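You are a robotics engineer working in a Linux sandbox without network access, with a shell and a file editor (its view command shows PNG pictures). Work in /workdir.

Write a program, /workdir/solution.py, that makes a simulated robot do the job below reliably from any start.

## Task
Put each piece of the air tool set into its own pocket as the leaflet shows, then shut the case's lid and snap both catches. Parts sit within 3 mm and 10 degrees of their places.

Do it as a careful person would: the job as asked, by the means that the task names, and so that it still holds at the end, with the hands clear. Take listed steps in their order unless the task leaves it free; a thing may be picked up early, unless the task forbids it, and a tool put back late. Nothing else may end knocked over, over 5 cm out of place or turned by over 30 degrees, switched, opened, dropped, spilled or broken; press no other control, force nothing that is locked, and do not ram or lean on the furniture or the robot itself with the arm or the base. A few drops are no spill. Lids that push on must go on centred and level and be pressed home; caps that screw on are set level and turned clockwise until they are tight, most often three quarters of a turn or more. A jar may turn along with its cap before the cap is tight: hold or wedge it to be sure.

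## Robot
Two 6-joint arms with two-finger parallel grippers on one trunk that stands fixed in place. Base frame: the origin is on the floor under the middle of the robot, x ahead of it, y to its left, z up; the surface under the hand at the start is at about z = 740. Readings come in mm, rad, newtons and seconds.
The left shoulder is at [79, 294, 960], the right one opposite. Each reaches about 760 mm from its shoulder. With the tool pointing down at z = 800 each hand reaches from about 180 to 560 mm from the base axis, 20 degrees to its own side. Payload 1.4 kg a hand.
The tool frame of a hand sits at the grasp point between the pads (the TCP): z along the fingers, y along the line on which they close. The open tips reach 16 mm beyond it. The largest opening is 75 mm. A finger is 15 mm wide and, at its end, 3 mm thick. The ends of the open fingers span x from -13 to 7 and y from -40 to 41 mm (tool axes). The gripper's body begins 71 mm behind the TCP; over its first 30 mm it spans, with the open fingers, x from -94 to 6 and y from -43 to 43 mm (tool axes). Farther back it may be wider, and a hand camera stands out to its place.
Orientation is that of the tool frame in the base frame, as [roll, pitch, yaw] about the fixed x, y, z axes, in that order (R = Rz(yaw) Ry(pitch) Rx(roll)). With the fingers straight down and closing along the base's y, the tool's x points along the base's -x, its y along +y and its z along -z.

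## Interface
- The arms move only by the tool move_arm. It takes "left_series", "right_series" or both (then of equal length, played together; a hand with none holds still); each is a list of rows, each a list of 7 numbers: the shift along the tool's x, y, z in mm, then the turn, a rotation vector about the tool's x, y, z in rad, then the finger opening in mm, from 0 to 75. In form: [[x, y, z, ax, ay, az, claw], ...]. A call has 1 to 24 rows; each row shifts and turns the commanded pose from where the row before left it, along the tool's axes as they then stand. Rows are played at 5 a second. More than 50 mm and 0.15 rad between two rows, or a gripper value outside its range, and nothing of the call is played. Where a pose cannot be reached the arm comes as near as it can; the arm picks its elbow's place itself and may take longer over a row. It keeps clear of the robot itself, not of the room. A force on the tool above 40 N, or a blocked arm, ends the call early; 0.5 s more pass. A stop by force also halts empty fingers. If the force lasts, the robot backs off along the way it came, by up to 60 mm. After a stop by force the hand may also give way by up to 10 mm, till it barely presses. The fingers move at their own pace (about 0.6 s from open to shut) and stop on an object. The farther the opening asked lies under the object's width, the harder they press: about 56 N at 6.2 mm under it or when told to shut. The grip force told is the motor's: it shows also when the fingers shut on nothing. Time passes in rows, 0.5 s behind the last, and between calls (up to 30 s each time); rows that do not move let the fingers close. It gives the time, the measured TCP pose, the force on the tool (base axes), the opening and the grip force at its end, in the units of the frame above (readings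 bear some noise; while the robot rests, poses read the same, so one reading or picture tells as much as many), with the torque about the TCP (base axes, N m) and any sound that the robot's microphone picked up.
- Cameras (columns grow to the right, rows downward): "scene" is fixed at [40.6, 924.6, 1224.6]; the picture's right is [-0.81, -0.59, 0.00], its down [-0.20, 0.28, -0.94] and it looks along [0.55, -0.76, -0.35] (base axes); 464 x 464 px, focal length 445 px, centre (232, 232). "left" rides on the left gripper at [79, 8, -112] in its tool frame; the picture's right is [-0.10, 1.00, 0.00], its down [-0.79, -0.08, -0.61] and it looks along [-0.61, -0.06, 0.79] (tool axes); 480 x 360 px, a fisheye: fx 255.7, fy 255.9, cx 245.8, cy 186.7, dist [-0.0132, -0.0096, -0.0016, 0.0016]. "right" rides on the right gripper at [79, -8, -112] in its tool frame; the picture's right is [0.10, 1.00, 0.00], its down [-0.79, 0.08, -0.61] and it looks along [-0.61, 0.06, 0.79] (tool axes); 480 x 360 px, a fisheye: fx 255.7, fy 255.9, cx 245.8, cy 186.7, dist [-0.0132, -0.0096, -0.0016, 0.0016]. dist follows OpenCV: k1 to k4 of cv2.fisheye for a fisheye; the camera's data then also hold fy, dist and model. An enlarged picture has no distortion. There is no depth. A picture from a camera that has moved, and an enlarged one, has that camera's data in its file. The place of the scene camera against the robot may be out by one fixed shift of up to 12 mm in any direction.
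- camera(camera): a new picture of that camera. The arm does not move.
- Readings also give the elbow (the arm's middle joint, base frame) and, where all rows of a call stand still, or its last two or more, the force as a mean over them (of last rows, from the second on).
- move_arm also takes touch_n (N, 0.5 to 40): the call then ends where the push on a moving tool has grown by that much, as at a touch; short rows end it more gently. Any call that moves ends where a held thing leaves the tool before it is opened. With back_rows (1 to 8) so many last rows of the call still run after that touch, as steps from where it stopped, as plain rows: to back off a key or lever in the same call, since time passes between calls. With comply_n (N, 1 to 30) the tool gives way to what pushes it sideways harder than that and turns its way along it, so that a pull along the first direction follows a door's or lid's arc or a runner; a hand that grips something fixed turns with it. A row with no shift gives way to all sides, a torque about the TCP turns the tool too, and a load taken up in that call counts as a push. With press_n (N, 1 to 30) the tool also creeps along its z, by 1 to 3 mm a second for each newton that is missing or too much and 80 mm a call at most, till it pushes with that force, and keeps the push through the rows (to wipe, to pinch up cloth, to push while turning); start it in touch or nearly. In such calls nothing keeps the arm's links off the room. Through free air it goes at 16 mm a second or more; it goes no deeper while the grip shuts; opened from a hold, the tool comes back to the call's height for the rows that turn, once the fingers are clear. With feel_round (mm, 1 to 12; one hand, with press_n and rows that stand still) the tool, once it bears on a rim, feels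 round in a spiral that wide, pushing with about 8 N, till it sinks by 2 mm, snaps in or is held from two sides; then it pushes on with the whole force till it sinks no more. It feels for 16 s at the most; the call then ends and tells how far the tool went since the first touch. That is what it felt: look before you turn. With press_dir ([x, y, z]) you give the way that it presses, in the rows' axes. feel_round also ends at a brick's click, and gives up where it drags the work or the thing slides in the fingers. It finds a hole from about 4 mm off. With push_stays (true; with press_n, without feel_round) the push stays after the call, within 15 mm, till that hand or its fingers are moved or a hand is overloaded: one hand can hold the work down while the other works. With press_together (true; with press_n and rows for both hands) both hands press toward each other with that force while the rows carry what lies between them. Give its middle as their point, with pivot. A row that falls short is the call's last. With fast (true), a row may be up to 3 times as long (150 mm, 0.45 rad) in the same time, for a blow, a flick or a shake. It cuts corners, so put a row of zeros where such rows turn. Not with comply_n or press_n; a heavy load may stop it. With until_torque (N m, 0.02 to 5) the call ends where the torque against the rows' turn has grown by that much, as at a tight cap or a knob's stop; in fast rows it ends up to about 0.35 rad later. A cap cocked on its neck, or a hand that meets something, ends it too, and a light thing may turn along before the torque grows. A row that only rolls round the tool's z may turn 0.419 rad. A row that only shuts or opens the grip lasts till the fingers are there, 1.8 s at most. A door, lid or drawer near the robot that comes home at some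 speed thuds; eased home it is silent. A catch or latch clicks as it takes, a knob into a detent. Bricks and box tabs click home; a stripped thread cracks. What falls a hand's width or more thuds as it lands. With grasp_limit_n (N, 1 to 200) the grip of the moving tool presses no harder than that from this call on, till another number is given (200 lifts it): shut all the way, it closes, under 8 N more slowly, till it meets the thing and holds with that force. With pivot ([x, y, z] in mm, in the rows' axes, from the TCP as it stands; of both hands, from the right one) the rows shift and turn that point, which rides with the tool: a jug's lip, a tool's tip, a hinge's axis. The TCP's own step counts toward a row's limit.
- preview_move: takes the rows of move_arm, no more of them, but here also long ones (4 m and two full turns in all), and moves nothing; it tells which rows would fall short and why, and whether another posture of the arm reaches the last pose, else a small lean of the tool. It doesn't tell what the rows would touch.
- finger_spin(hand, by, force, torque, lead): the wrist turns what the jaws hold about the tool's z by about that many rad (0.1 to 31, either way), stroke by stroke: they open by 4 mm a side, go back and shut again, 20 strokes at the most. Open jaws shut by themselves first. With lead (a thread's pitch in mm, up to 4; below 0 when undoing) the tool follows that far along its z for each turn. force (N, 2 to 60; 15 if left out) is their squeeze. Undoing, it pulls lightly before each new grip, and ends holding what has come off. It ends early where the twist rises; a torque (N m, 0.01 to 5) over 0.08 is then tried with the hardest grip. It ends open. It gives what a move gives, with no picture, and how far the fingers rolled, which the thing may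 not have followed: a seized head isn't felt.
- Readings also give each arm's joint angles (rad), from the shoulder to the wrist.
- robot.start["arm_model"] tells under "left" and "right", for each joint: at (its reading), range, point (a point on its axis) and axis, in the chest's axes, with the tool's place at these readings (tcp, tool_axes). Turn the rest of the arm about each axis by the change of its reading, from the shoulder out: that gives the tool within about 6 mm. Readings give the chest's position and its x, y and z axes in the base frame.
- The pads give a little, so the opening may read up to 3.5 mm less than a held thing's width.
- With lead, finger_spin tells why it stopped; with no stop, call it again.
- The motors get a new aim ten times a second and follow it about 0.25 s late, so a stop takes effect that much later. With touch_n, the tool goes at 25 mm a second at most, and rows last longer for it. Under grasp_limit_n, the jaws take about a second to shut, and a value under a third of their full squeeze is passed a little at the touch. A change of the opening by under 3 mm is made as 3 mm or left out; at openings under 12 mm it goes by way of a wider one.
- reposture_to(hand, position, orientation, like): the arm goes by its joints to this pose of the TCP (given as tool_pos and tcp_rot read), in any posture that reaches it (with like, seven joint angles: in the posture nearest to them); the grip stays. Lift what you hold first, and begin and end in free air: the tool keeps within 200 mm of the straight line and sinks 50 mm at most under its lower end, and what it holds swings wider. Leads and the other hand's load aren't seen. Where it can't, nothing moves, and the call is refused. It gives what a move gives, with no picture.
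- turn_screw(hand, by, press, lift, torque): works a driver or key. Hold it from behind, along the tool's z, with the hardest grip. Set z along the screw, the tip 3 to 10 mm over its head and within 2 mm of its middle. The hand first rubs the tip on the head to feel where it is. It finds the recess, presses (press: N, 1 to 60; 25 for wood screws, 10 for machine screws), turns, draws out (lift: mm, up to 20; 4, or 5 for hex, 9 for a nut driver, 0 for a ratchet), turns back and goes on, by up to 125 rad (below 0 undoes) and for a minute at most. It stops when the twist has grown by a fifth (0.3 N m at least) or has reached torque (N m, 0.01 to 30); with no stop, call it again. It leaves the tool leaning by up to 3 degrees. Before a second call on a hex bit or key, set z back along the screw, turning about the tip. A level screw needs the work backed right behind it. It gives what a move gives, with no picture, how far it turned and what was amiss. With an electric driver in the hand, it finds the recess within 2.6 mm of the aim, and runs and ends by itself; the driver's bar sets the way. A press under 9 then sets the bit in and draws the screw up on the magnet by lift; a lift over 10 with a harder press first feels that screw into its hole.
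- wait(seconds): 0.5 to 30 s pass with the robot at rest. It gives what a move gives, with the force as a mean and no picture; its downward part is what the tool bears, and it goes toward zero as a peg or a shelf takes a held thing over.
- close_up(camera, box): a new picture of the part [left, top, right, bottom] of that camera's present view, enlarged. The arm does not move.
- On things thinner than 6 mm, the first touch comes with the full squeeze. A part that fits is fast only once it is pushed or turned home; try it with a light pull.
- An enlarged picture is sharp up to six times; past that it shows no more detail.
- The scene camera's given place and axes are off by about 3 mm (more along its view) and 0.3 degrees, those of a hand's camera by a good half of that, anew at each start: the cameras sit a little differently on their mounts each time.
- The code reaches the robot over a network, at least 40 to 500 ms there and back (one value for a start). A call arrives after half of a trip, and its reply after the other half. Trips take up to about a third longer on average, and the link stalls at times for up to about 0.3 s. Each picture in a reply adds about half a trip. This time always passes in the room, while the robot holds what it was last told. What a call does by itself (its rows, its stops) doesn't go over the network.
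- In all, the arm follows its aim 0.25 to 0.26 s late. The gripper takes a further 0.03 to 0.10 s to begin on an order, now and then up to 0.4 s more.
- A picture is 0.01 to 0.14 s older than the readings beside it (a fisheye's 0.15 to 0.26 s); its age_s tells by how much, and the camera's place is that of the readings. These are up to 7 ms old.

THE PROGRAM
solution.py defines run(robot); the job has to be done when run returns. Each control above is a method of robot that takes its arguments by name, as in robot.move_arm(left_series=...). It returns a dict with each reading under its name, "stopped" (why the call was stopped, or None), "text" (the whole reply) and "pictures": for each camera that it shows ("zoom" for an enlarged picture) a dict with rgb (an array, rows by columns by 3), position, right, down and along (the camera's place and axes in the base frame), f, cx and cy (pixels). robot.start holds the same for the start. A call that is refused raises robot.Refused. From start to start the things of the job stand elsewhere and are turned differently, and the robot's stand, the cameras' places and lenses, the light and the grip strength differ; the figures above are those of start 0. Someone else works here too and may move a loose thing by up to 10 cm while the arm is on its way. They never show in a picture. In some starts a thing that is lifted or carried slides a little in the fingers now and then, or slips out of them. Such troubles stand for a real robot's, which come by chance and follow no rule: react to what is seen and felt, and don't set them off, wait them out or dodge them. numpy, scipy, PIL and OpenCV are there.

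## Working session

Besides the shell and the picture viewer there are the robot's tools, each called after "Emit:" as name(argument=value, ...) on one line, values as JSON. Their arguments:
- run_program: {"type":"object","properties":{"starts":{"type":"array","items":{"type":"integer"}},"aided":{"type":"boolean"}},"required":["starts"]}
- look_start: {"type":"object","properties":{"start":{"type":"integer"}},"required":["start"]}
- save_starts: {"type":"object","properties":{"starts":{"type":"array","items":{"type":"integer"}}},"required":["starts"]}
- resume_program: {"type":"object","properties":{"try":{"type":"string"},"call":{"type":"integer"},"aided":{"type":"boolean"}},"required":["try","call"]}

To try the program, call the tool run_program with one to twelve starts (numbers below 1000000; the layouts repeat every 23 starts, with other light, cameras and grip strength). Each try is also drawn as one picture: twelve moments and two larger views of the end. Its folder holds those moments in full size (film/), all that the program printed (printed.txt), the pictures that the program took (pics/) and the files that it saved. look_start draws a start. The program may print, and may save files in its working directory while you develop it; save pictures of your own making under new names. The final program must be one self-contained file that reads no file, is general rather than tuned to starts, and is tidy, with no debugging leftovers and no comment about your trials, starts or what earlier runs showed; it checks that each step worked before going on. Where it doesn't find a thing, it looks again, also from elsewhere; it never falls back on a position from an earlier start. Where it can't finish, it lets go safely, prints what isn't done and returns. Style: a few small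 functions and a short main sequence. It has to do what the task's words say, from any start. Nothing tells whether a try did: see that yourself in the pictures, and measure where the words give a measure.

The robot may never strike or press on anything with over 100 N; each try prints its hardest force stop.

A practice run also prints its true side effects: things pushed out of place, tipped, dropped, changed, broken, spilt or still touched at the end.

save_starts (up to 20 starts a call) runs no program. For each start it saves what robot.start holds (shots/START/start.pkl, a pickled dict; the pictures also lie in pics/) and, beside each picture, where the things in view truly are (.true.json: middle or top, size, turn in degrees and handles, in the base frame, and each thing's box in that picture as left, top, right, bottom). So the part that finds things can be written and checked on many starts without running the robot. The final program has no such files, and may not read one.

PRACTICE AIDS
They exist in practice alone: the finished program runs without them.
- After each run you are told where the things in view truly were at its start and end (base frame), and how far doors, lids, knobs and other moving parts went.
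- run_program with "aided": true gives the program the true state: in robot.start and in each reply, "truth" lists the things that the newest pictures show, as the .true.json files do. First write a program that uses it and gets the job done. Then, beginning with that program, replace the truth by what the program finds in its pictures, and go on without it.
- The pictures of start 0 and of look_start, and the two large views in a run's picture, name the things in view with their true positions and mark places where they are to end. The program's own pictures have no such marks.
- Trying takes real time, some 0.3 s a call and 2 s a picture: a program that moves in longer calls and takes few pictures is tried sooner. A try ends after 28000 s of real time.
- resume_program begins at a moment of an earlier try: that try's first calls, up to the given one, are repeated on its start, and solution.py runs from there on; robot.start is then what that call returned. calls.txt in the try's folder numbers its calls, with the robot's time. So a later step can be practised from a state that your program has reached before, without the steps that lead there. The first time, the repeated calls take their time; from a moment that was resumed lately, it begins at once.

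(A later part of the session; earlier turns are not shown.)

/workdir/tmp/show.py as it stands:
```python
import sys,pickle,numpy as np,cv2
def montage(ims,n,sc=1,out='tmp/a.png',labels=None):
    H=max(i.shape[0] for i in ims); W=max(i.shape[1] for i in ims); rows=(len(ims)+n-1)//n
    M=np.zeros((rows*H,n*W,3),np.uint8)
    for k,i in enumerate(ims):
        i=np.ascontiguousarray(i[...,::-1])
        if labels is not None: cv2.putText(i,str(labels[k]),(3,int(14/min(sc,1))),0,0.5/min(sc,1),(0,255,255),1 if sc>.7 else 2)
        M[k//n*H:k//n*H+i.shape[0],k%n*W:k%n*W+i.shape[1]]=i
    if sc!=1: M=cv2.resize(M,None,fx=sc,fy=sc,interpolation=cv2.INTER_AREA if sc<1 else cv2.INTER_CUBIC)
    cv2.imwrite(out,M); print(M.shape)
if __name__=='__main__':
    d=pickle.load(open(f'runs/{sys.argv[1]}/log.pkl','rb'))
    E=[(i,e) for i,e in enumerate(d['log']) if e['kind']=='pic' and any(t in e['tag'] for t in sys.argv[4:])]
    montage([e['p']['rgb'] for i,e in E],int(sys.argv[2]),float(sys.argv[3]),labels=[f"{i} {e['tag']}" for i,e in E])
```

```bash
cd /workdir; cat src/e_plan.py src/f_find.py
```

```text
# ---------------------------------------------------------------- the workplace, and ways through it

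@dataclass
class Site:
    """What is known of the workplace."""
    arms: list
    case: np.ndarray = None
    lid: float = LID_OPEN
    loose: list = field(default_factory=list)
    packed: list = field(default_factory=list)

    def other(self, arm):
        return self.arms[arm is self.arms[0]]

    def counts(self):
        """How many of each kind are still to lie about."""
        taken = [part.kind for part in self.packed + [arm.load for arm in self.arms] if part]
        return {kind: len(kind.seats) - taken.count(kind) for kind in KINDS}

    def boxes(self, arm, skip=()):
        """What the arm has to keep off, as (inverse pose, middle, half size). skip holds parts, 'lid' or 'catches'."""
        elbow, wrist, tool = self.other(arm).frames(self.other(arm).q)
        boxes = [(pose(), (-999, -999, 0), (1999, 999, TABLE)), (pose(), (-200, -370, 0), (130, 370, 1000)),
                 (elbow, (-60, -60, -60), (300, 60, 115)), (wrist, (-55, -60, -125), (110, 60, 55)),
                 (tool, (-100, -60, -200), (105, 60, -60)), (tool, (-60, -50, -60), (8, 50, 16)),
                 (self.case, (-85, -142, -FOAM_HEIGHT), (100, 142, 0))]
        if 'lid' not in skip:
            lid = self.case @ lid_frame(self.lid)
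            boxes += [(lid, (-179, -142, 0), (0, 142, 36)), (lid, (-199, -26, 11), (-179, 26, 19))]
        if 'catches' not in skip:
            boxes += [(self.case @ catch, (-33, -21, -9), (6, 21, 24)) for catch in CATCHES]
        for part in self.loose + self.packed:
            if part not in skip:
                boxes += [(part.pose, *box) for box in part.kind.boxes]
        frames, lows, highs = map(np.array, zip(*boxes))
        return inv(frames), (lows + highs) / 2, (highs - lows) / 2


def gap_to(boxes, points, radii=0):
    """The least distance from balls to boxes; below zero where they overlap."""
    frames, middles, halves = boxes
    centre = (points.min(0) + points.max(0)) / 2
    rough = np.max(abs(frames[:, :3, :3] @ centre + frames[:, :3, 3] - middles) - halves, 1)
    least, reach = 99.0, np.max(norm(points - centre, axis=1) + radii)
    for i in np.argsort(rough):
        if rough[i] - reach < least:
            out = abs(apply(frames[i], points) - middles[i]) - halves[i]
            least = min(least, np.min(norm(np.maximum(out, 0), axis=1) + np.minimum(out.max(1), 0) - radii))
    return least


def clearance(arm, q, boxes, gap, load=None):
    """Room round the arm and its load (points in the tool frame), with more asked for the bulky links."""
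    elbow, wrist, tool = arm.frames(q)
    links = np.vstack([apply(elbow, [(x, 0, 60) for x in range(40, 250, 40)]),
                       apply(wrist, [(0, -25, 0), (0, 25, 0), (0, 0, -40), (0, 0, -74), (40, 0, -74), (75, 0, -74)])])
    room = min(gap_to(boxes, apply(tool, np.vstack(both_fingers(FINGER_SKIN, gap)))),
               gap_to(boxes, apply(tool, PALM_SKIN), 4), gap_to(boxes, links, 48))
    return room if load is None else min(room, gap_to(boxes, apply(tool, load)))


def stride(a, b):
    return norm((a - b) * LEVER)


def detours(arm, q):
    """Joint angles above and behind a posture."""
    T = arm.forward(q)
    inward = unit((arm.base - T[:3, 3]) * (1, 1, 0))
    shifts = (40, 0), (90, 0), (30, 60), (90, 70), (170, 40), (160, 150), (60, 170), (240, 110), (230, 250)
    ways = [arm.inverse(pose(Z * up + inward * back) @ T) for up, back in shifts]
    return [np.clip(way, JOINT_RANGE[:, 0] + 0.12, JOINT_RANGE[:, 1] - 0.12) for way in ways]


def route(site, arm, goal, margin=25):
    """The shortest free way to joint angles by way of two detours at most, or None."""
    boxes = site.boxes(arm)
    load = apply(arm.grip, arm.load.kind.skin) if arm.load else None
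    room = lambda q: clearance(arm, q, boxes, arm.gap, load)
    stops = [arm.q, goal, *detours(arm, arm.q), *detours(arm, goal)]
    ends = [(q, room(q) - 1) for q in stops[:2]]
    known = {}

    def free(i, j):
        if (i, j) not in known:
            steps = np.linspace(stops[i], stops[j], int(stride(stops[i], stops[j]) / 25) + 3)
            known[i, j] = all(room(q) >= min(margin, *(spare + 0.1 * stride(q, end) for end, spare in ends))
                              for q in steps)
        return known[i, j]

    middles = range(2, len(stops))
    ways = [(0, *via, 1) for count in range(3) for via in itertools.permutations(middles, count)]
    for way in sorted(ways, key=lambda way: sum(stride(stops[i], stops[j]) + 10 for i, j in zip(way, way[1:]))):
        if all(free(i, j) for i, j in sorted(zip(way, way[1:]), key=lambda leg: known.get(leg, True))):
            return [stops[i] for i in way[1:]]
    return None


def park_pose(arm):
    return hand((190, 500 * arm.sign, 1000), 50 * arm.sign)


def travel(site, arm, T, park_other=True):
    """Take the tool to a pose through free air, with the other arm out of the way."""
    other = site.other(arm)
    if park_other and distance(other.tool, park_pose(other)) > 60:
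        travel(site, other, park_pose(other), park_other=False)
    path = route(site, arm, arm.inverse(T))
    if path is None:
        raise Trouble(f'no free way for the {arm.side} arm')
    stopped = arm.follow(path, still=1)
    if stopped:
        raise Trouble(f'the {arm.side} arm was stopped: {stopped}')


def viewpoint(arm, point, yaw, pitch, range_):
    """A tool pose from which the camera sees a point at that range, clear of the fingers."""
    T = hand((0, 0, 0), yaw, pitch)
    return pose(point - apply(T, arm.mount[:3, 3] + range_ * unit(np.array([-0.3, 0, 1])))) @ T


def can_stand(site, arm, T, margin=30):
    q = arm.inverse(T)
    return arm.room(q) > 0.06 and clearance(arm, q, site.boxes(arm), 75) > margin


def azimuth(arm, point):
    return np.degrees(np.arctan2(point[1] - arm.base[1], point[0] - arm.base[0]))


# ---------------------------------------------------------------- finding the case and calibrating on it

def search_case(site):
    """Look for the case from where the hands are, then from other places."""
    for spot in (None, (450, 0), (450, 200), (450, -200)):
        for arm in site.arms:
            if spot:
                arm.follow([arm.inverse(hand((300, spot[1] / 2 + 220 * arm.sign, 1040), -25 * arm.sign, -15))])
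            view = arm.look()
            rough = spot_case(view, pose((480, 0, TABLE + FOAM_HEIGHT)), (220, 280), range(-24, 25, 4),
                              (0.88, 0.94, 1, 1.06, 1.12))
            case, met = fit_case(view, rough, (12, 8, 5, 3, 2, 1.5, 1))
            if met > 0.7:
                return levelled(case)
    raise Trouble('the case was not found')


def levelled(case):
    return pose((*case[:2, 3], TABLE + FOAM_HEIGHT)) @ turned(Z, heading(case))


def solve_errors(site, sightings):
    """Fit both arms' errors and the case's place to sightings: (arm, its bent angles, its camera in the case)."""
    spread = np.tile(np.r_[np.radians([2] * 6), 1.2, 1.2, 3, np.radians([0.25] * 3)], 2)
    first = site.case

    def misses(x):
        site.arms[0].errors, site.arms[1].errors = (x[:24] * spread).reshape(2, 12)
        site.case = first @ pose((x[24], x[25], 0), Z * x[26] / 100)
        steps = [twist(inv(arm.forward(bent + arm.errors[:6])) @ site.case @ camera @ inv(arm.mount))
                 for arm, bent, camera in sightings]
        return np.r_[np.ravel(np.array(steps) * (2, 2, 2, 450, 450, 450)), x[:24], x[24:] / 30]

    start = np.r_[np.ravel([arm.errors for arm in site.arms]) / spread, 0, 0, 0]
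    misses(least_squares(misses, start, loss='soft_l1', f_scale=2, max_nfev=15).x)


def calibrate(site):
    """Learn where the hands and cameras truly are, from views of the case in many postures."""
    sightings = []
    for arm in site.arms:
        seen = len(sightings)
        for turn, pitch, range_, aside in ((0, -10, 360, 0), (50, -15, 300, 40), (75, 5, 260, -40), (15, -40, 330, -70),
                                           (0, 10, 230, 80), (-45, 0, 250, -50), (-70, -15, 300, 60),
                                           (-20, -35, 250, 0), (25, -15, 210, -60), (0, -25, 440, 0)):
            middle = apply(site.case, (-20, aside * arm.sign, 0))
            stands = (viewpoint(arm, middle, azimuth(arm, middle) + turn * arm.sign * share, pitch - lean, range_)
                      for share in (1, 0.7, 0.4) for lean in (0, 15, 30))
            T = next((T for T in stands if can_stand(site, arm, T, 45)), None)
            if T is None:
                continue
            travel(site, arm, T)
            view = arm.look(site.case[:3, 3], 165)
            rough = spot_case(view, site.case, (50, 50), (-6, -3, 0, 3, 6), (0.94, 1, 1.06))
            case, met = fit_case(view, rough, (8, 5, 3, 2, 1, 0.7))
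            if met > 0.7:
                sightings.append((arm, arm.bent, inv(case) @ view.camera))
                solve_errors(site, sightings)
        if len(sightings) - seen < 4:
            raise Trouble(f'the {arm.side} hand could not be calibrated')
    return sightings


# ---------------------------------------------------------------- finding the parts

def look_at_table(site, arm, point, radius):
    view = arm.look(np.asarray(point, float), radius)
    view.screens.append((TRAY, site.case))
    return view


def note_parts(site, parts):
    """Enter newly seen parts in place of the older entries that they supersede."""
    older = [old for old in site.loose if not any(overlap(old, new) for new in parts)]
    for kind, count in site.counts().items():
        seen = [part for part in parts if part.kind is kind]
        others = sorted((part for part in older if part.kind is kind),
                        key=lambda old: -min([norm(old.middle - new.middle) for new in seen], default=0))
        older = [part for part in older if part not in others[max(count - len(seen), 0):]]
    site.loose = older + parts


def survey(site, aside=0, fallen=False):
    """Look over the whole table with both hand cameras; aside shifts the places looked from."""
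    kinds, found = [kind for kind, count in site.counts().items() if count], []
    for arm in site.arms:
        for x, pitch, range_ in ((300, 0, 390), (505, -15, 400), (710, -30, 430)):
            target = np.array([x, (330 + aside) * arm.sign, TABLE])
            stands = (viewpoint(arm, target, 0, pitch - lean, range_) for lean in (0, 8, 16))
            travel(site, arm, next(T for T in stands if can_stand(site, arm, T)))
            for y in (110, 330, 550):
                centre = np.array([x, y * arm.sign, TABLE + 10])
                found += candidates(look_at_table(site, arm, centre, 160), centre, 165, kinds, fallen)
    site.loose = identify(found, site.counts())


def look_again(site, arm, part):
    """A close look at a loose part and its neighbours. Gives the part as it now lies, or None."""
    kinds = [kind for kind, count in site.counts().items() if count]
    for radius in (part.kind.radius + 45, 170):
        view = look_at_table(site, arm, part.middle, radius)
        note_parts(site, identify(candidates(view, part.middle, radius, kinds, radius > 150), site.counts()))
        fresh = [p for p in site.loose if p.kind is part.kind and p is not part and norm(p.middle - part.middle) < radius]
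        if part not in site.loose and fresh:
            return min(fresh, key=lambda p: norm(p.middle - part.middle))
    site.loose = [p for p in site.loose if p is not part]
    return None
```

```bash
cd /workdir; cat src/g_grasp.py src/h_handle.py dev/hook.py dev/t_a.py dev/t_lid.py build.py
```

```text
# ---------------------------------------------------------------- planning a grasp

PINCH = np.array([-2.5, 0, 11])     # the spot between the fingertips that a part is held by, in the tool frame
PITCH_COSTS = {0: 0, -15: 0.3, -30: 1, 15: 1.2, -40: 2, -48: 3, 25: 3}


@dataclass(eq=False)
class Grasp:
    arm: Arm
    hold: np.ndarray    # the tool's pose in the part's frame
    width: float
    cost: float

    @property
    def opening(self):
        return min(self.width + 13, 75)


def grasps(arms, part):
    """All ways to take a part where it lies, whether or not the arms can get there."""
    kind, floor = part.kind, apply(part.pose, part.kind.shape.points)[:, 2].min()
    for (x, y, angle, width), flip, (pitch, cost) in itertools.product(kind.grips, (90, -90), PITCH_COSTS.items()):
        jaws = part.pose @ pose((x, y, kind.tip_height)) @ turned(Z, angle)
        if abs(jaws[2, 0]) < 0.5:
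            T = hand(jaws[:3, 3], heading(jaws) + flip, pitch) @ pose(-PINCH)
            T = raised(T, max(jaws[2, 3], floor + 3) - apply(T, FINGER[0])[:, 2].min())
            hold = inv(part.pose) @ T
            if kind.shape.apart(apply(hold, np.vstack(both_fingers(FINGER_SKIN[:150], width + 13)))) > 1.5:
                yield from (Grasp(arm, hold, width, cost + 6 * abs(jaws[2, 0]) + width / 100) for arm in arms)


def strain(arm, T, lift):
    """How awkward it is for an arm to go down to a pose from lift above it; infinite where it cannot."""
    low = arm.inverse(T)
    if arm.room(low) < 0.03:
        return np.inf
    room = min(arm.room(low), arm.room(arm.inverse(raised(T, lift))))
    return np.inf if room < 0.03 else 0.15 / room + max(0.9 - low[2], 0) * 4 + abs(low[5]) * 0.3 + abs(low[4] - np.pi / 2) * 0.3


def hover_height(part):
    return np.ptp(apply(part.pose, part.kind.shape.points)[:, 2]) - part.kind.tip_height + 22


def can_lower(site, part, grasp, place, margin):
    """Whether the hand is clear of everything on its way down to the part at a place."""
    arm, T, boxes = grasp.arm, place @ grasp.hold, site.boxes(grasp.arm, (part,))
    heights = [(0, margin), (12, margin + 2), (hover_height(part), margin + 8)]
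    return all(clearance(arm, arm.inverse(raised(T, up)), boxes, grasp.opening) > need for up, need in heights)


def likenesses(kind, place):
    """The poses that put a part in the same place."""
    return [place @ turned(Z, yaw) for yaw in np.arange(0, 360, kind.period or 20)]


def best_transfer(site, part, places, arms=None):
    """The easiest (grasp, place) that takes a part to one of the places, which are (extra cost, pose)."""
    options = []
    for grasp in grasps(arms or site.arms, part):
        cost = grasp.cost + strain(grasp.arm, part.pose @ grasp.hold, hover_height(part))
        if cost < np.inf:
            options += [(cost + extra + 1.5 * strain(grasp.arm, place @ grasp.hold, 40), grasp, place)
                        for extra, place in places]
    pickable = {}
    for cost, grasp, place in sorted((o for o in options if o[0] < np.inf), key=lambda option: option[0]):
        if grasp not in pickable:
            pickable[grasp] = can_lower(site, part, grasp, part.pose, 2)
        if pickable[grasp] and can_lower(site, part, grasp, place, 0.5):
            return grasp, place
    return None


def over_pocket(site, kind, seat):
    """The poses of a part as deep in its pocket as the fingers can take it."""
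    depth = min(kind.depth, kind.tip_height - 1)
    return [(0, place) for place in likenesses(kind, raised(site.case @ seat, kind.depth - depth))]


# ---------------------------------------------------------------- picking up and putting down

def lower_to(arm, T, **options):
    """Go down to a pose from above it, and mend what friction left of the error."""
    stopped = arm.line(raised(T, 8), 10, **options) or arm.line(T, 3, **options)
    if not stopped and distance(arm.tool, T) > 2:
        stopped = arm.line(T, 2, **options)
    return stopped


def see_load(site, arm, radius=12, spans=(3, 2, 1.2, 0.8, 0.5)):
    """Measure how the part lies in the jaws. Gives the view."""
    part = arm.load
    part.pose = arm.tool @ arm.grip
    view = arm.look(part.middle, part.kind.radius + radius)
    bare = View(view.picture, view.camera, view.screens[:1])
    slack = (3, 3, 3, 3, 3, 5 if part.kind.period else 0.3)
    T, met = fit(bare, part.kind.shape, part.pose, slack, spans)
    part.pose, arm.grip = T, inv(arm.tool) @ T
    return view, met


def pick(site, part, grasp):
    arm = grasp.arm
    T = part.pose @ grasp.hold
    arm.opening = grasp.opening
    arm.line(raised(T, hover_height(part) - 12), 15)
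    if lower_to(arm, T, touch_n=18):
        arm.line(raised(T, hover_height(part)))
        raise Trouble(f'the fingers met something on their way to the {part.kind.name}')
    arm.jaws(0, grasp_limit_n=40)
    if abs(arm.gap - grasp.width) > 4:
        arm.jaws(grasp.opening)
        arm.line(raised(T, hover_height(part)))
        raise Trouble(f'the jaws missed the {part.kind.name}')
    site.loose.remove(part)
    arm.load, arm.grip = part, inv(arm.tool) @ part.pose
    arm.grip[1, 3] -= (arm.grip @ grasp.hold)[1, 3]
    arm.line(raised(T, 25), 10, still=1)
    see_load(site, arm)


def sight_pocket(site, arm, place):
    """See the load and the case in one picture. Gives the place (in the case's frame) as the arm has to aim at it."""
    view, _ = see_load(site, arm, 50, (2, 1.2, 0.8, 0.5))
    view.screens[1:] = [(part.kind.shape, part.pose) for part in site.packed + [arm.load]]
    case, met = fit_case(view, site.case, (5, 3, 2, 1, 0.7, 0.5))
    if met < 0.6:
        raise Trouble('the case is not where it was')
    return case @ place


def release(arm, lift):
    arm.jaws(arm.gap + 8)
    part, arm.load = arm.load, None
    arm.line(raised(arm.tool, lift), 10, still=1)
    return part


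def insert(site, arm, place, seat):
    """Set the load into its pocket."""
    place = inv(site.case) @ place
    aim = site.case @ place
    travel(site, arm, raised(aim @ inv(arm.grip), 22))
    for _ in range(3):
        aim = sight_pocket(site, arm, place)
        miss = twist(inv(aim) @ arm.load.pose)
        if norm(miss[:2]) < 3 and norm(miss[3:]) < 0.03:
            break
        arm.line(raised(aim @ inv(arm.grip), 20), 5, still=1)
    for _ in range(4):
        arm.line(aim @ inv(arm.grip), 2, still=1)
        aim = sight_pocket(site, arm, place)
        if (inv(aim) @ arm.load.pose)[2, 3] + place[2, 3] < -2:
            break
        arm.line(raised(aim @ inv(arm.grip), 16), 5, still=1)
    part = release(arm, hover_height(arm.load) + 5)
    part.seat = raised(place, seat[2, 3] - place[2, 3])
    part.pose = site.case @ part.seat
    site.packed.append(part)
    return part

"""dev-only logging round main"""
import sys,pickle,time,traceback; sys.path.insert(0,'/workdir/dev')
import numpy as np, main
np.set_printoptions(precision=1,suppress=True,linewidth=200)
LOG=[]; F=None; STATE={}
def say(*a,show=False):
    global F
    if F is None: F=open('notes.txt','w')
    s=' '.join(f'{v:.2f}' if isinstance(v,(float,np.floating)) else str(v) for v in a)
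    F.write(f"[{STATE.get('n',0)}] {s}\n"); F.flush()
    if show: print(s)
class Spy:
    def __init__(s,robot): s._r=robot; s.start=robot.start; s.Refused=robot.Refused; STATE.update(n=0,pic=0,last=robot.start); LOG.append(dict(kind='start',start=robot.start))
    def __getattr__(s,name):
        f=getattr(s._r,name)
        def g(**kw):
            r=f(**kw); STATE['n']+=1
            if r.get('pictures'): STATE['pic']+=1
            if name=='move_arm':
                STATE['last']=r
                LOG.append(dict(kind='move',n=STATE['n'],kw=kw,r={k:v for k,v in r.items() if k!='pictures'}))
                extra=[l for l in r['text'].split('\n') if not l.startswith(('time','left_','right_','chest','left joints','right joints'))]
                if extra or r['stopped']: say('   reply:',r['stopped'],extra)
            if r.get('truth'): STATE['truth']=r['truth']
            return r
        return g
_look=main.Arm.look
def look(self,*a,**k):
    v=_look(self,*a,**k); v.pic=STATE['pic']
    LOG.append(dict(kind='look',n=STATE['n'],pic=v.pic,side=self.side,camera=v.camera,tool=self.tool,gap=self.gap,motors=self.motors,command=self.command,play=self.play,errors=self.errors,
        picture={k:x for k,x in v.picture.items() if k!='rgb'},truth=STATE.get('truth'),tag=STATE.get('tag') or sys._getframe(1).f_code.co_name,load=(self.load.kind.name,self.grip) if self.load else None))
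    return v
main.Arm.look=look
def scene(robot,box=None):
    r=robot.camera(camera='scene') if box is None else robot.close_up(camera='scene',box=box)
    return STATE['pic']
def scene_at(robot,point,radius):
    p=robot.start['pictures']['scene']; v=main.View(p,main.camera_pose(p)); c=v.project(np.array(point,float)); h=max(20,p['f']*radius/np.linalg.norm(point-v.eye))
    c=np.clip(c,h,464-h); return scene(robot,[int(x) for x in np.r_[c-h,c+h]])
def wrap(fn):
    def run(robot):
        t=time.time()
        try: fn(Spy(robot))
        except Exception: s=traceback.format_exc(); say(s); print(s[-900:])
        finally:
            pickle.dump(LOG,open('log.pkl','wb')); say('real',time.time()-t,'cpu',time.process_time(),'calls',STATE['n'],'pics',STATE['pic'],show=True)
    return run

import copy,os
def checkpoint(site,name):
    robots=[a.robot for a in site.arms]
    for a in site.arms: a.robot=None
    pickle.dump((site,STATE['n']),open(f'ck_{name}.pkl','wb'))
    for a,r in zip(site.arms,robots): a.robot=r
    say('checkpoint',name,STATE['n'])
def restore(robot,run,name):
    site,n=pickle.load(open(f'/workdir/runs/{run}/ck_{name}.pkl','rb')); STATE['n']=n
    for a in site.arms: a.robot=robot
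    return site

def trace(name,fmt):
    f=getattr(main,name)
    def g(*a,**k):
        r=f(*a,**k); fmt(r,*a,**k); return r
    setattr(main,name,g)
deg=np.degrees
def tw(T): t=main.twist(T); return np.r_[t[:3],deg(t[3:])]
_fit=main.fit
def fit(view,shape,guess,*a,**k):
    T,m=_fit(view,shape,guess,*a,**k); name=next((x.name for x in main.KINDS if x.shape is shape),'case' if shape is None else 'other')
    LOG.append(dict(kind='fit',n=STATE['n'],pic=STATE['pic'],name=name,T=T,guess=guess,met=m,caller=sys._getframe(1).f_code.co_name)); STATE['met']=float(m); return T,m
main.fit=fit
trace('see_load',lambda r,site,arm,*a,**k: say('  load pic',STATE['pic'],'met',float(r[1]),'gap',arm.gap,'grip',tw(arm.grip@STATE.get('hold',np.eye(4)))))
trace('sight_pocket',lambda r,site,arm,place: say('  pocket met',STATE['met'],'miss',tw(np.linalg.inv(r)@arm.load.pose),'depth',(np.linalg.inv(r)@arm.load.pose)[2,3]+place[2,3],'F',arm.force,'case',tw(np.linalg.inv(site.case)@r@np.linalg.inv(place))))
trace('lower_to',lambda r,arm,T,**k: say('  lowered',r,arm.tool[:3,3]-T[:3,3]))
_pick=main.pick
def pick(site,part,grasp):
    STATE['hold']=grasp.hold; T=part.pose@grasp.hold
    say('PICK',part.kind.name,grasp.arm.side,part.middle,'yaw',round(main.heading(T@main.turned(main.Z,180))),'pitch',round(main.tilt(T))-180,'w',grasp.width); return _pick(site,part,grasp)
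main.pick=pick
from hook import *
from main import *
@wrap
def run(robot):
    site=Site([Arm(robot,s) for s in('left','right')])
    site.case=search_case(site)
    calibrate(site); survey(site); say([(p.kind.name[:6],p.middle[:2].round().tolist()) for p in site.loose]); checkpoint(site,'cal')
    for kind in KINDS:
        for seat in kind.seats:
            try:
                t=time.time()
                plans=[(p,best_transfer(site,p,over_pocket(site,kind,seat))) for p in site.loose if p.kind is kind]
                plans=[x for x in plans if x[1]]; say('plan',kind.name,len(plans),time.time()-t)
                if not plans: continue
                part,(grasp,place)=plans[0]; arm=grasp.arm; arm.opening=75
                travel(site,arm,raised(part.pose@grasp.hold,hover_height(part)))
                old=part; part=look_again(site,arm,part); say('  again',tw(inv(old.pose)@part.pose))
                grasp,place=best_transfer(site,part,over_pocket(site,kind,seat),[arm])
                H=raised(part.pose@grasp.hold,hover_height(part))
                if norm(tw(inv(H)@arm.tool))>15: travel(site,arm,H)
                main.pick(site,part,grasp); main.insert(site,arm,place,seat)
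                arm.jaws(75); v=arm.look(part.middle,kind.radius+45)
                T,m=main.fit(v,kind.shape,part.pose,(3,3,5,5,5,5)); v.screens+=[(p.kind.shape,p.pose) for p in site.packed]; C,m2=fit_case(v,site.case)
                say('  SEAT',float(m),float(m2),tw(inv(C@part.seat)@T))
            except Trouble as e: say('TROUBLE',e,show=True); return
    checkpoint(site,'end')
from hook import *
from main import *
def tab(site,angle,pitch,back=0):
    p=apply(site.case@lid_frame(angle),(-190,0,15))
    return hand(p,heading(site.case),pitch)@pose((1,0,-11-back))
@wrap
def run(robot):
    site=restore(robot,'010_start0','lid70'); arm=site.arms[0]
    c=site.case[:3,3]+[0,0,50]
    for a0,a1 in((70,45),(45,22),(22,8),(8,-1)):
        arm.follow([arm.inverse(tab(site,a,np.interp(a,(0,70),(-50,-70)))) for a in np.linspace(a0,a1,5)[1:]],10); say(a1,arm.gap,arm.force,show=True)
        arm.look(arm.tool[:3,3],60)
        arm.jaws(70); robot.wait(seconds=2);  scene_at(robot,c,160)
        arm.jaws(0,grasp_limit_n=10); say('gap',arm.gap,show=True)
    checkpoint(site,'shut')
"""build.py final | build.py dev NAME (runs dev/NAME.py:run with logging)"""
import sys,glob
src=''.join(open(f).read() for f in sorted(glob.glob('/workdir/src/*.py'))).rstrip()+'\n'
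open('/workdir/dev/main.py','w').write(src)
if len(sys.argv)>1 and sys.argv[1]=='final': open('/workdir/solution.py','w').write(src)
elif len(sys.argv)>2:
    open('/workdir/solution.py','w').write(f"import sys\nsys.path.insert(0,'/workdir/dev')\nfrom {sys.argv[2]} import run\n")
print(src.count('\n'),'lines')
```

```bash
cd /workdir; ls runs/014_start0 runs/014_start0/pics | head -80; cat tmp/m.py; cat dev/data.py; cat shots/0/pics/*scene*.true.json | head -c 5000; nproc; free -g
```

```text
runs/014_start0:
calls.txt
ck_cal.pkl
film
film.png
log.pkl
notes.txt
pics
printed.txt
solution.py

runs/014_start0/pics:
000_left.json
000_left.png
000_right.json
000_right.png
000_scene.json
000_scene.png
001_left.json
001_left.png
005_zoom.json
005_zoom.png
007_zoom.json
007_zoom.png
010_zoom.json
010_zoom.png
012_zoom.json
012_zoom.png
015_zoom.json
015_zoom.png
017_zoom.json
017_zoom.png
020_zoom.json
020_zoom.png
022_zoom.json
022_zoom.png
025_zoom.json
025_zoom.png
029_zoom.json
029_zoom.png
032_zoom.json
032_zoom.png
035_zoom.json
035_zoom.png
037_zoom.json
037_zoom.png
040_zoom.json
040_zoom.png
043_zoom.json
043_zoom.png
047_zoom.json
047_zoom.png
048_zoom.json
048_zoom.png
049_zoom.json
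049_zoom.png
052_zoom.json
052_zoom.png
053_zoom.json
053_zoom.png
054_zoom.json
054_zoom.png
057_zoom.json
057_zoom.png
058_zoom.json
058_zoom.png
059_zoom.json
059_zoom.png
063_zoom.json
063_zoom.png
064_zoom.json
064_zoom.png
065_zoom.json
065_zoom.png
068_zoom.json
068_zoom.png
069_zoom.json
069_zoom.png
070_zoom.json
070_zoom.png
"""m.py run ncols scale first [last] : montage of the run's pictures (negative = from the end)"""
import sys,glob,cv2,os; sys.path.insert(0,'/workdir/tmp')
from show import montage
run=glob.glob(f'/workdir/runs/{sys.argv[1]}*')[0]
fs=sorted(f for f in glob.glob(run+'/pics/*.png') if not os.path.basename(f).startswith('000'))
a=int(sys.argv[4]); fs=fs[a:int(sys.argv[5])] if len(sys.argv)>5 else fs[a:]
montage([cv2.imread(f)[...,::-1] for f in fs],int(sys.argv[2]),float(sys.argv[3]),labels=[os.path.basename(f)[:-4] for f in fs])
import sys,pickle,glob,os; sys.path.insert(0,'/workdir/dev'); sys.path.insert(0,'/workdir/tmp')
from main import *
import main
from show import montage
np.set_printoptions(precision=2,suppress=True,linewidth=200)
def looks(run,tags=None):
    d=glob.glob(f'/workdir/runs/{run}*')[0]; L=pickle.load(open(d+'/log.pkl','rb'))
    fs=sorted(f for f in glob.glob(d+'/pics/*.png') if not os.path.basename(f).startswith('000'))
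    out=[]
    for e in L:
        if e['kind']=='look' and (tags is None or any(t in e['tag'] for t in tags)):
            e['file']=fs[e['pic']-1]; out.append(e)
    return out
def view(e):
    p=dict(e['picture'],rgb=cv2.imread(e['file'])[...,::-1].copy())
    solids=PALM[:1]+[f for s in FINGER for f in both_fingers(s,e['gap'])]
    sc=[(Shape(*((BLACK,s) for s in solids)),e['tool'])]
    if e.get('load'): sc.append(([k for k in main.KINDS if k.name==e['load'][0]][0].shape,e['tool']@e['load'][1]))
    return View(p,e['camera'],sc)
def grid(v,F,xr,yr,res=4,step=10):
    u=np.arange(*xr,1/res); w=np.arange(yr[1],yr[0],-1/res); G=apply(F,np.stack(np.broadcast_arrays(u[None],w[:,None],0),-1))
    o=cv2.remap(v.picture['rgb'],v.project(G).astype(np.float32),None,cv2.INTER_CUBIC); g=o.copy()
    for a in range(int(np.ceil(xr[0]/step))*step,xr[1],step):
        x=int(round((a-xr[0])*res)); cv2.line(g,(x,0),(x,9999),(0,255,0),1); cv2.putText(o,str(a),(x-8,o.shape[0]-3),0,.35,(255,255,0),1)
    for a in range(int(np.ceil(yr[0]/step))*step,yr[1],step):
        y=int(round((yr[1]-a)*res)); cv2.line(g,(0,y),(9999,y),(0,255,0),1); cv2.putText(o,str(a),(1,y+4),0,.35,(255,255,0),1)
    return cv2.addWeighted(o,.75,g,.25,0)
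def draw(v,shape,T,im=None,col=(0,255,0),zoom=1):
    im=cv2.resize(v.picture['rgb'],None,fx=zoom,fy=zoom,interpolation=cv2.INTER_CUBIC) if im is None else im
    P=apply(T,shape.edges(apply(inv(T),v.eye))[0] if shape else FOAM_EDGES[0]); P=P[v.shows(P)]
    for p in (v.project(P)+.5)*zoom-.5: cv2.circle(im,tuple(np.round(p*16).astype(int)),14,col,-1,cv2.LINE_AA,4)
    return im
def truth_of(e,name):
    v=View(dict(e['picture'],rgb=np.zeros((480,480,3),np.uint8)),e['camera'])
    return min((t for t in e['truth'] if t['name']==name),key=lambda t:norm(v.project(np.array(t['centre']))-240))
{"time_s": 0.0, "things": [{"name": "blow gun", "centre": [572.0, 222.0, 751.0], "size": [125.0, 76.0, 22.0], "yaw": -126.0, "tilt": 0, "foot_top_z": [740.0, 762.0], "box": [202, 280, 249, 307]}, {"name": "dial gauge", "centre": [402.0, -404.0, 752.0], "size": [50.0, 71.0, 24.0], "yaw": -106.0, "tilt": 0, "foot_top_z": [740.0, 764.0], "box": [380, 222, 403, 234]}, {"name": "thread tape roll", "centre": [334.0, -261.0, 749.0], "size": [48.0, 48.0, 18.0], "yaw": 45.0, "tilt": 0, "foot_top_z": [740.0, 758.0], "box": [391, 243, 410, 255]}, {"name": "tire chuck", "centre": [381.0, 187.0, 749.0], "size": [109.0, 18.0, 18.0], "yaw": -83.0, "tilt": 9, "foot_top_z": [739.0, 760.0], "box": [297, 297, 324, 329]}, {"name": "quick coupler", "centre": [438.0, -474.0, 762.0], "size": [25.0, 25.0, 44.0], "yaw": -139.0, "tilt": 0, "foot_top_z": [740.0, 784.0], "box": [384, 210, 393, 222]}, {"name": "hex reducer", "centre": [502.0, -338.0, 755.0], "size": [21.0, 24.0, 30.0], "yaw": -112.0, "tilt": 0, "foot_top_z": [740.0, 770.0], "box": [349, 222, 357, 232]}, {"name": "quick coupler", "centre": [422.0, -235.0, 762.0], "size": [25.0, 25.0, 44.0], "yaw": 79.0, "tilt": 0, "foot_top_z": [740.0, 784.0], "box":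 [362, 232, 372, 247]}, {"name": "hex reducer", "centre": [388.0, -562.0, 755.0], "size": [21.0, 24.0, 30.0], "yaw": -29.0, "tilt": 0, "foot_top_z": [740.0, 770.0], "box": [407, 211, 415, 221]}, {"name": "steel nipple", "centre": [533.0, -224.0, 760.0], "size": [16.0, 19.0, 41.0], "yaw": 174.0, "tilt": 0, "foot_top_z": [740.0, 781.0]}, {"name": "steel nipple", "centre": [477.0, -286.0, 760.0], "size": [16.0, 19.0, 41.0], "yaw": 15.0, "tilt": 0, "foot_top_z": [740.0, 781.0], "box": [351, 225, 357, 239]}, {"name": "steel nipple", "centre": [352.0, -470.0, 760.0], "size": [16.0, 19.0, 41.0], "yaw": -169.0, "tilt": 0, "foot_top_z": [740.0, 781.0], "box": [412, 217, 418, 230]}, {"name": "tee connector", "centre": [309.0, 181.0, 748.0], "size": [48.0, 33.0, 17.0], "yaw": -68.0, "tilt": 0, "foot_top_z": [740.0, 757.0], "box": [337, 312, 355, 331]}, {"name": "elbow connector", "centre": [483.0, 343.0, 748.0], "size": [32.0, 32.0, 17.0], "yaw": 121.0, "tilt": 0, "foot_top_z": [740.0, 757.0], "box": [217, 323, 234, 339]}, {"name": "straight connector", "centre": [313.0, 79.0, 748.0], "size": [48.0, 17.0, 17.0], "yaw": 123.0, "tilt": 0, "foot_top_z": [740.0, 757.0], "box": [357, 292, 369, 309]}, {"name": "left case catch", "centre": [346.0, 35.0, 757.0], "handles": [[335.0, 35.0, 763.0]], "moves": "turns", "axis": [0.0, -1.0, 0.0], "pivot": [360.0, 35.0, 749.0], "now": 60.0, "shut_open": [0.0, 60.0], "box": [347, 280, 365, 290]}, {"name": "air tool case", "centre": [452.0, -50.0, 752.0], "size": [284.0, 193.0, 24.0], "yaw": -90.0, "tilt": 0, "foot_top_z": [740.0, 764.0], "box": [270, 236, 380, 297]}]}2
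               total        used        free      shared  buff/cache   available
Mem:               3           0           3           0           0           3
Swap:              0           0           0
```

View /workdir/start0/pics/000_scene.png

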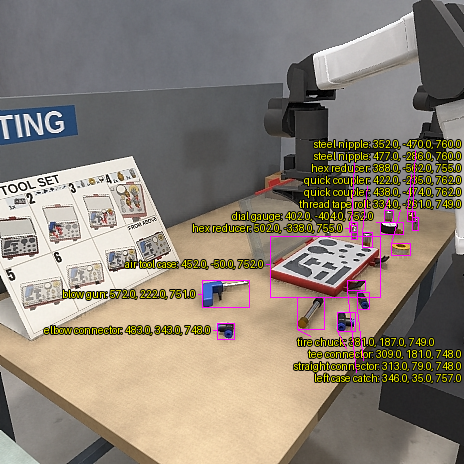

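```bash
cd /workdir; python3 tmp/m.py 014 4 0.8 -8; cat runs/014_start0/calls.txt | tail -25 | cut -c1-200
```

```text
(768, 1536, 3)
58 122.0 s close_up
59 122.3 s close_up
60 129.3 s move_arm
61 134.1 s move_arm
62 134.1 s close_up
63 135.9 s move_arm
64 137.4 s move_arm
65 139.0 s move_arm
66 140.8 s move_arm
67 142.7 s move_arm
68 142.8 s close_up
69 145.5 s move_arm
70 145.6 s close_up
71 149.8 s move_arm
72 149.8 s close_up
73 152.0 s move_arm
74 154.6 s move_arm
75 154.7 s close_up
76 156.4 s move_arm
77 158.4 s move_arm
78 160.0 s move_arm
79 160.1 s close_up
80 166.1 s move_arm
81 169.5 s move_arm
82 169.6 s close_up
```

View /workdir/tmp/a.png

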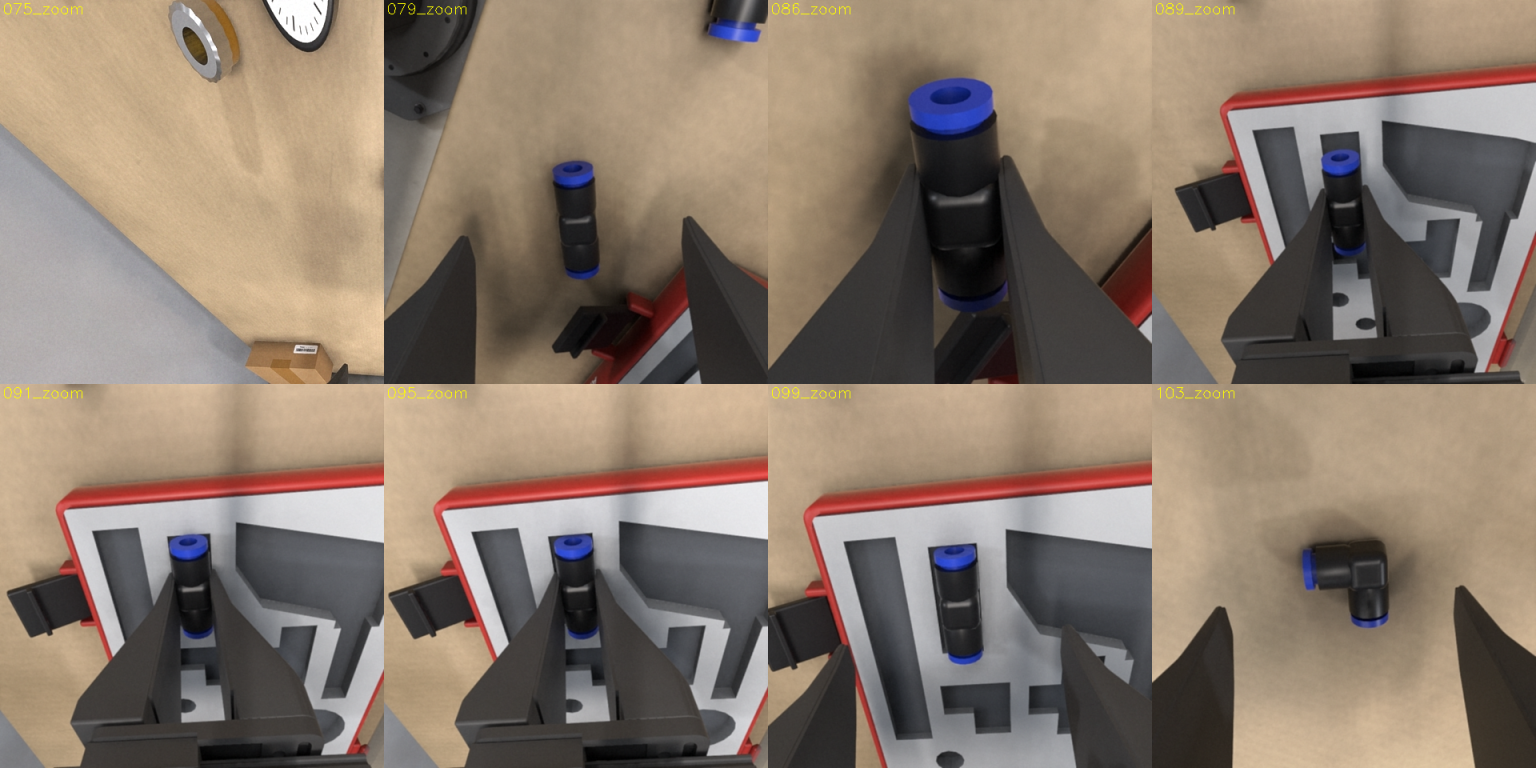

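```bash
cd /workdir; ls runs/014_start0/film; python3 -c "
import cv2
a=cv2.imread('runs/014_start0/pics/099_zoom.png'); print(a.shape)
cv2.imwrite('tmp/a.png',cv2.resize(a[100:400,100:400],None,fx=3,fy=3,interpolation=cv2.INTER_CUBIC))"; ls pics start0/pics tmp
```

```text
00_0s.png
01_15s.png
02_32s.png
03_48s.png
04_66s.png
05_81s.png
06_93s.png
07_107s.png
08_122s.png
09_137s.png
10_155s.png
11_170s.png
(480, 480, 3)
pics:

start0/pics:
000_left.json
000_left.png
000_right.json
000_right.png
000_scene.json
000_scene.png

tmp:
a.png
b.png
cal0.pkl
case1.py
case2.py
case3.py
fits.pkl
fr.pkl
kin.pkl
kin1.py
kin2.py
kin3.py
lags.py
lay.py
lay2.py
m.py
mont.py
ortho.npy
plot.py
polys0.pkl
prof
sceneC.pkl
show.py
t.py
truth.py
```

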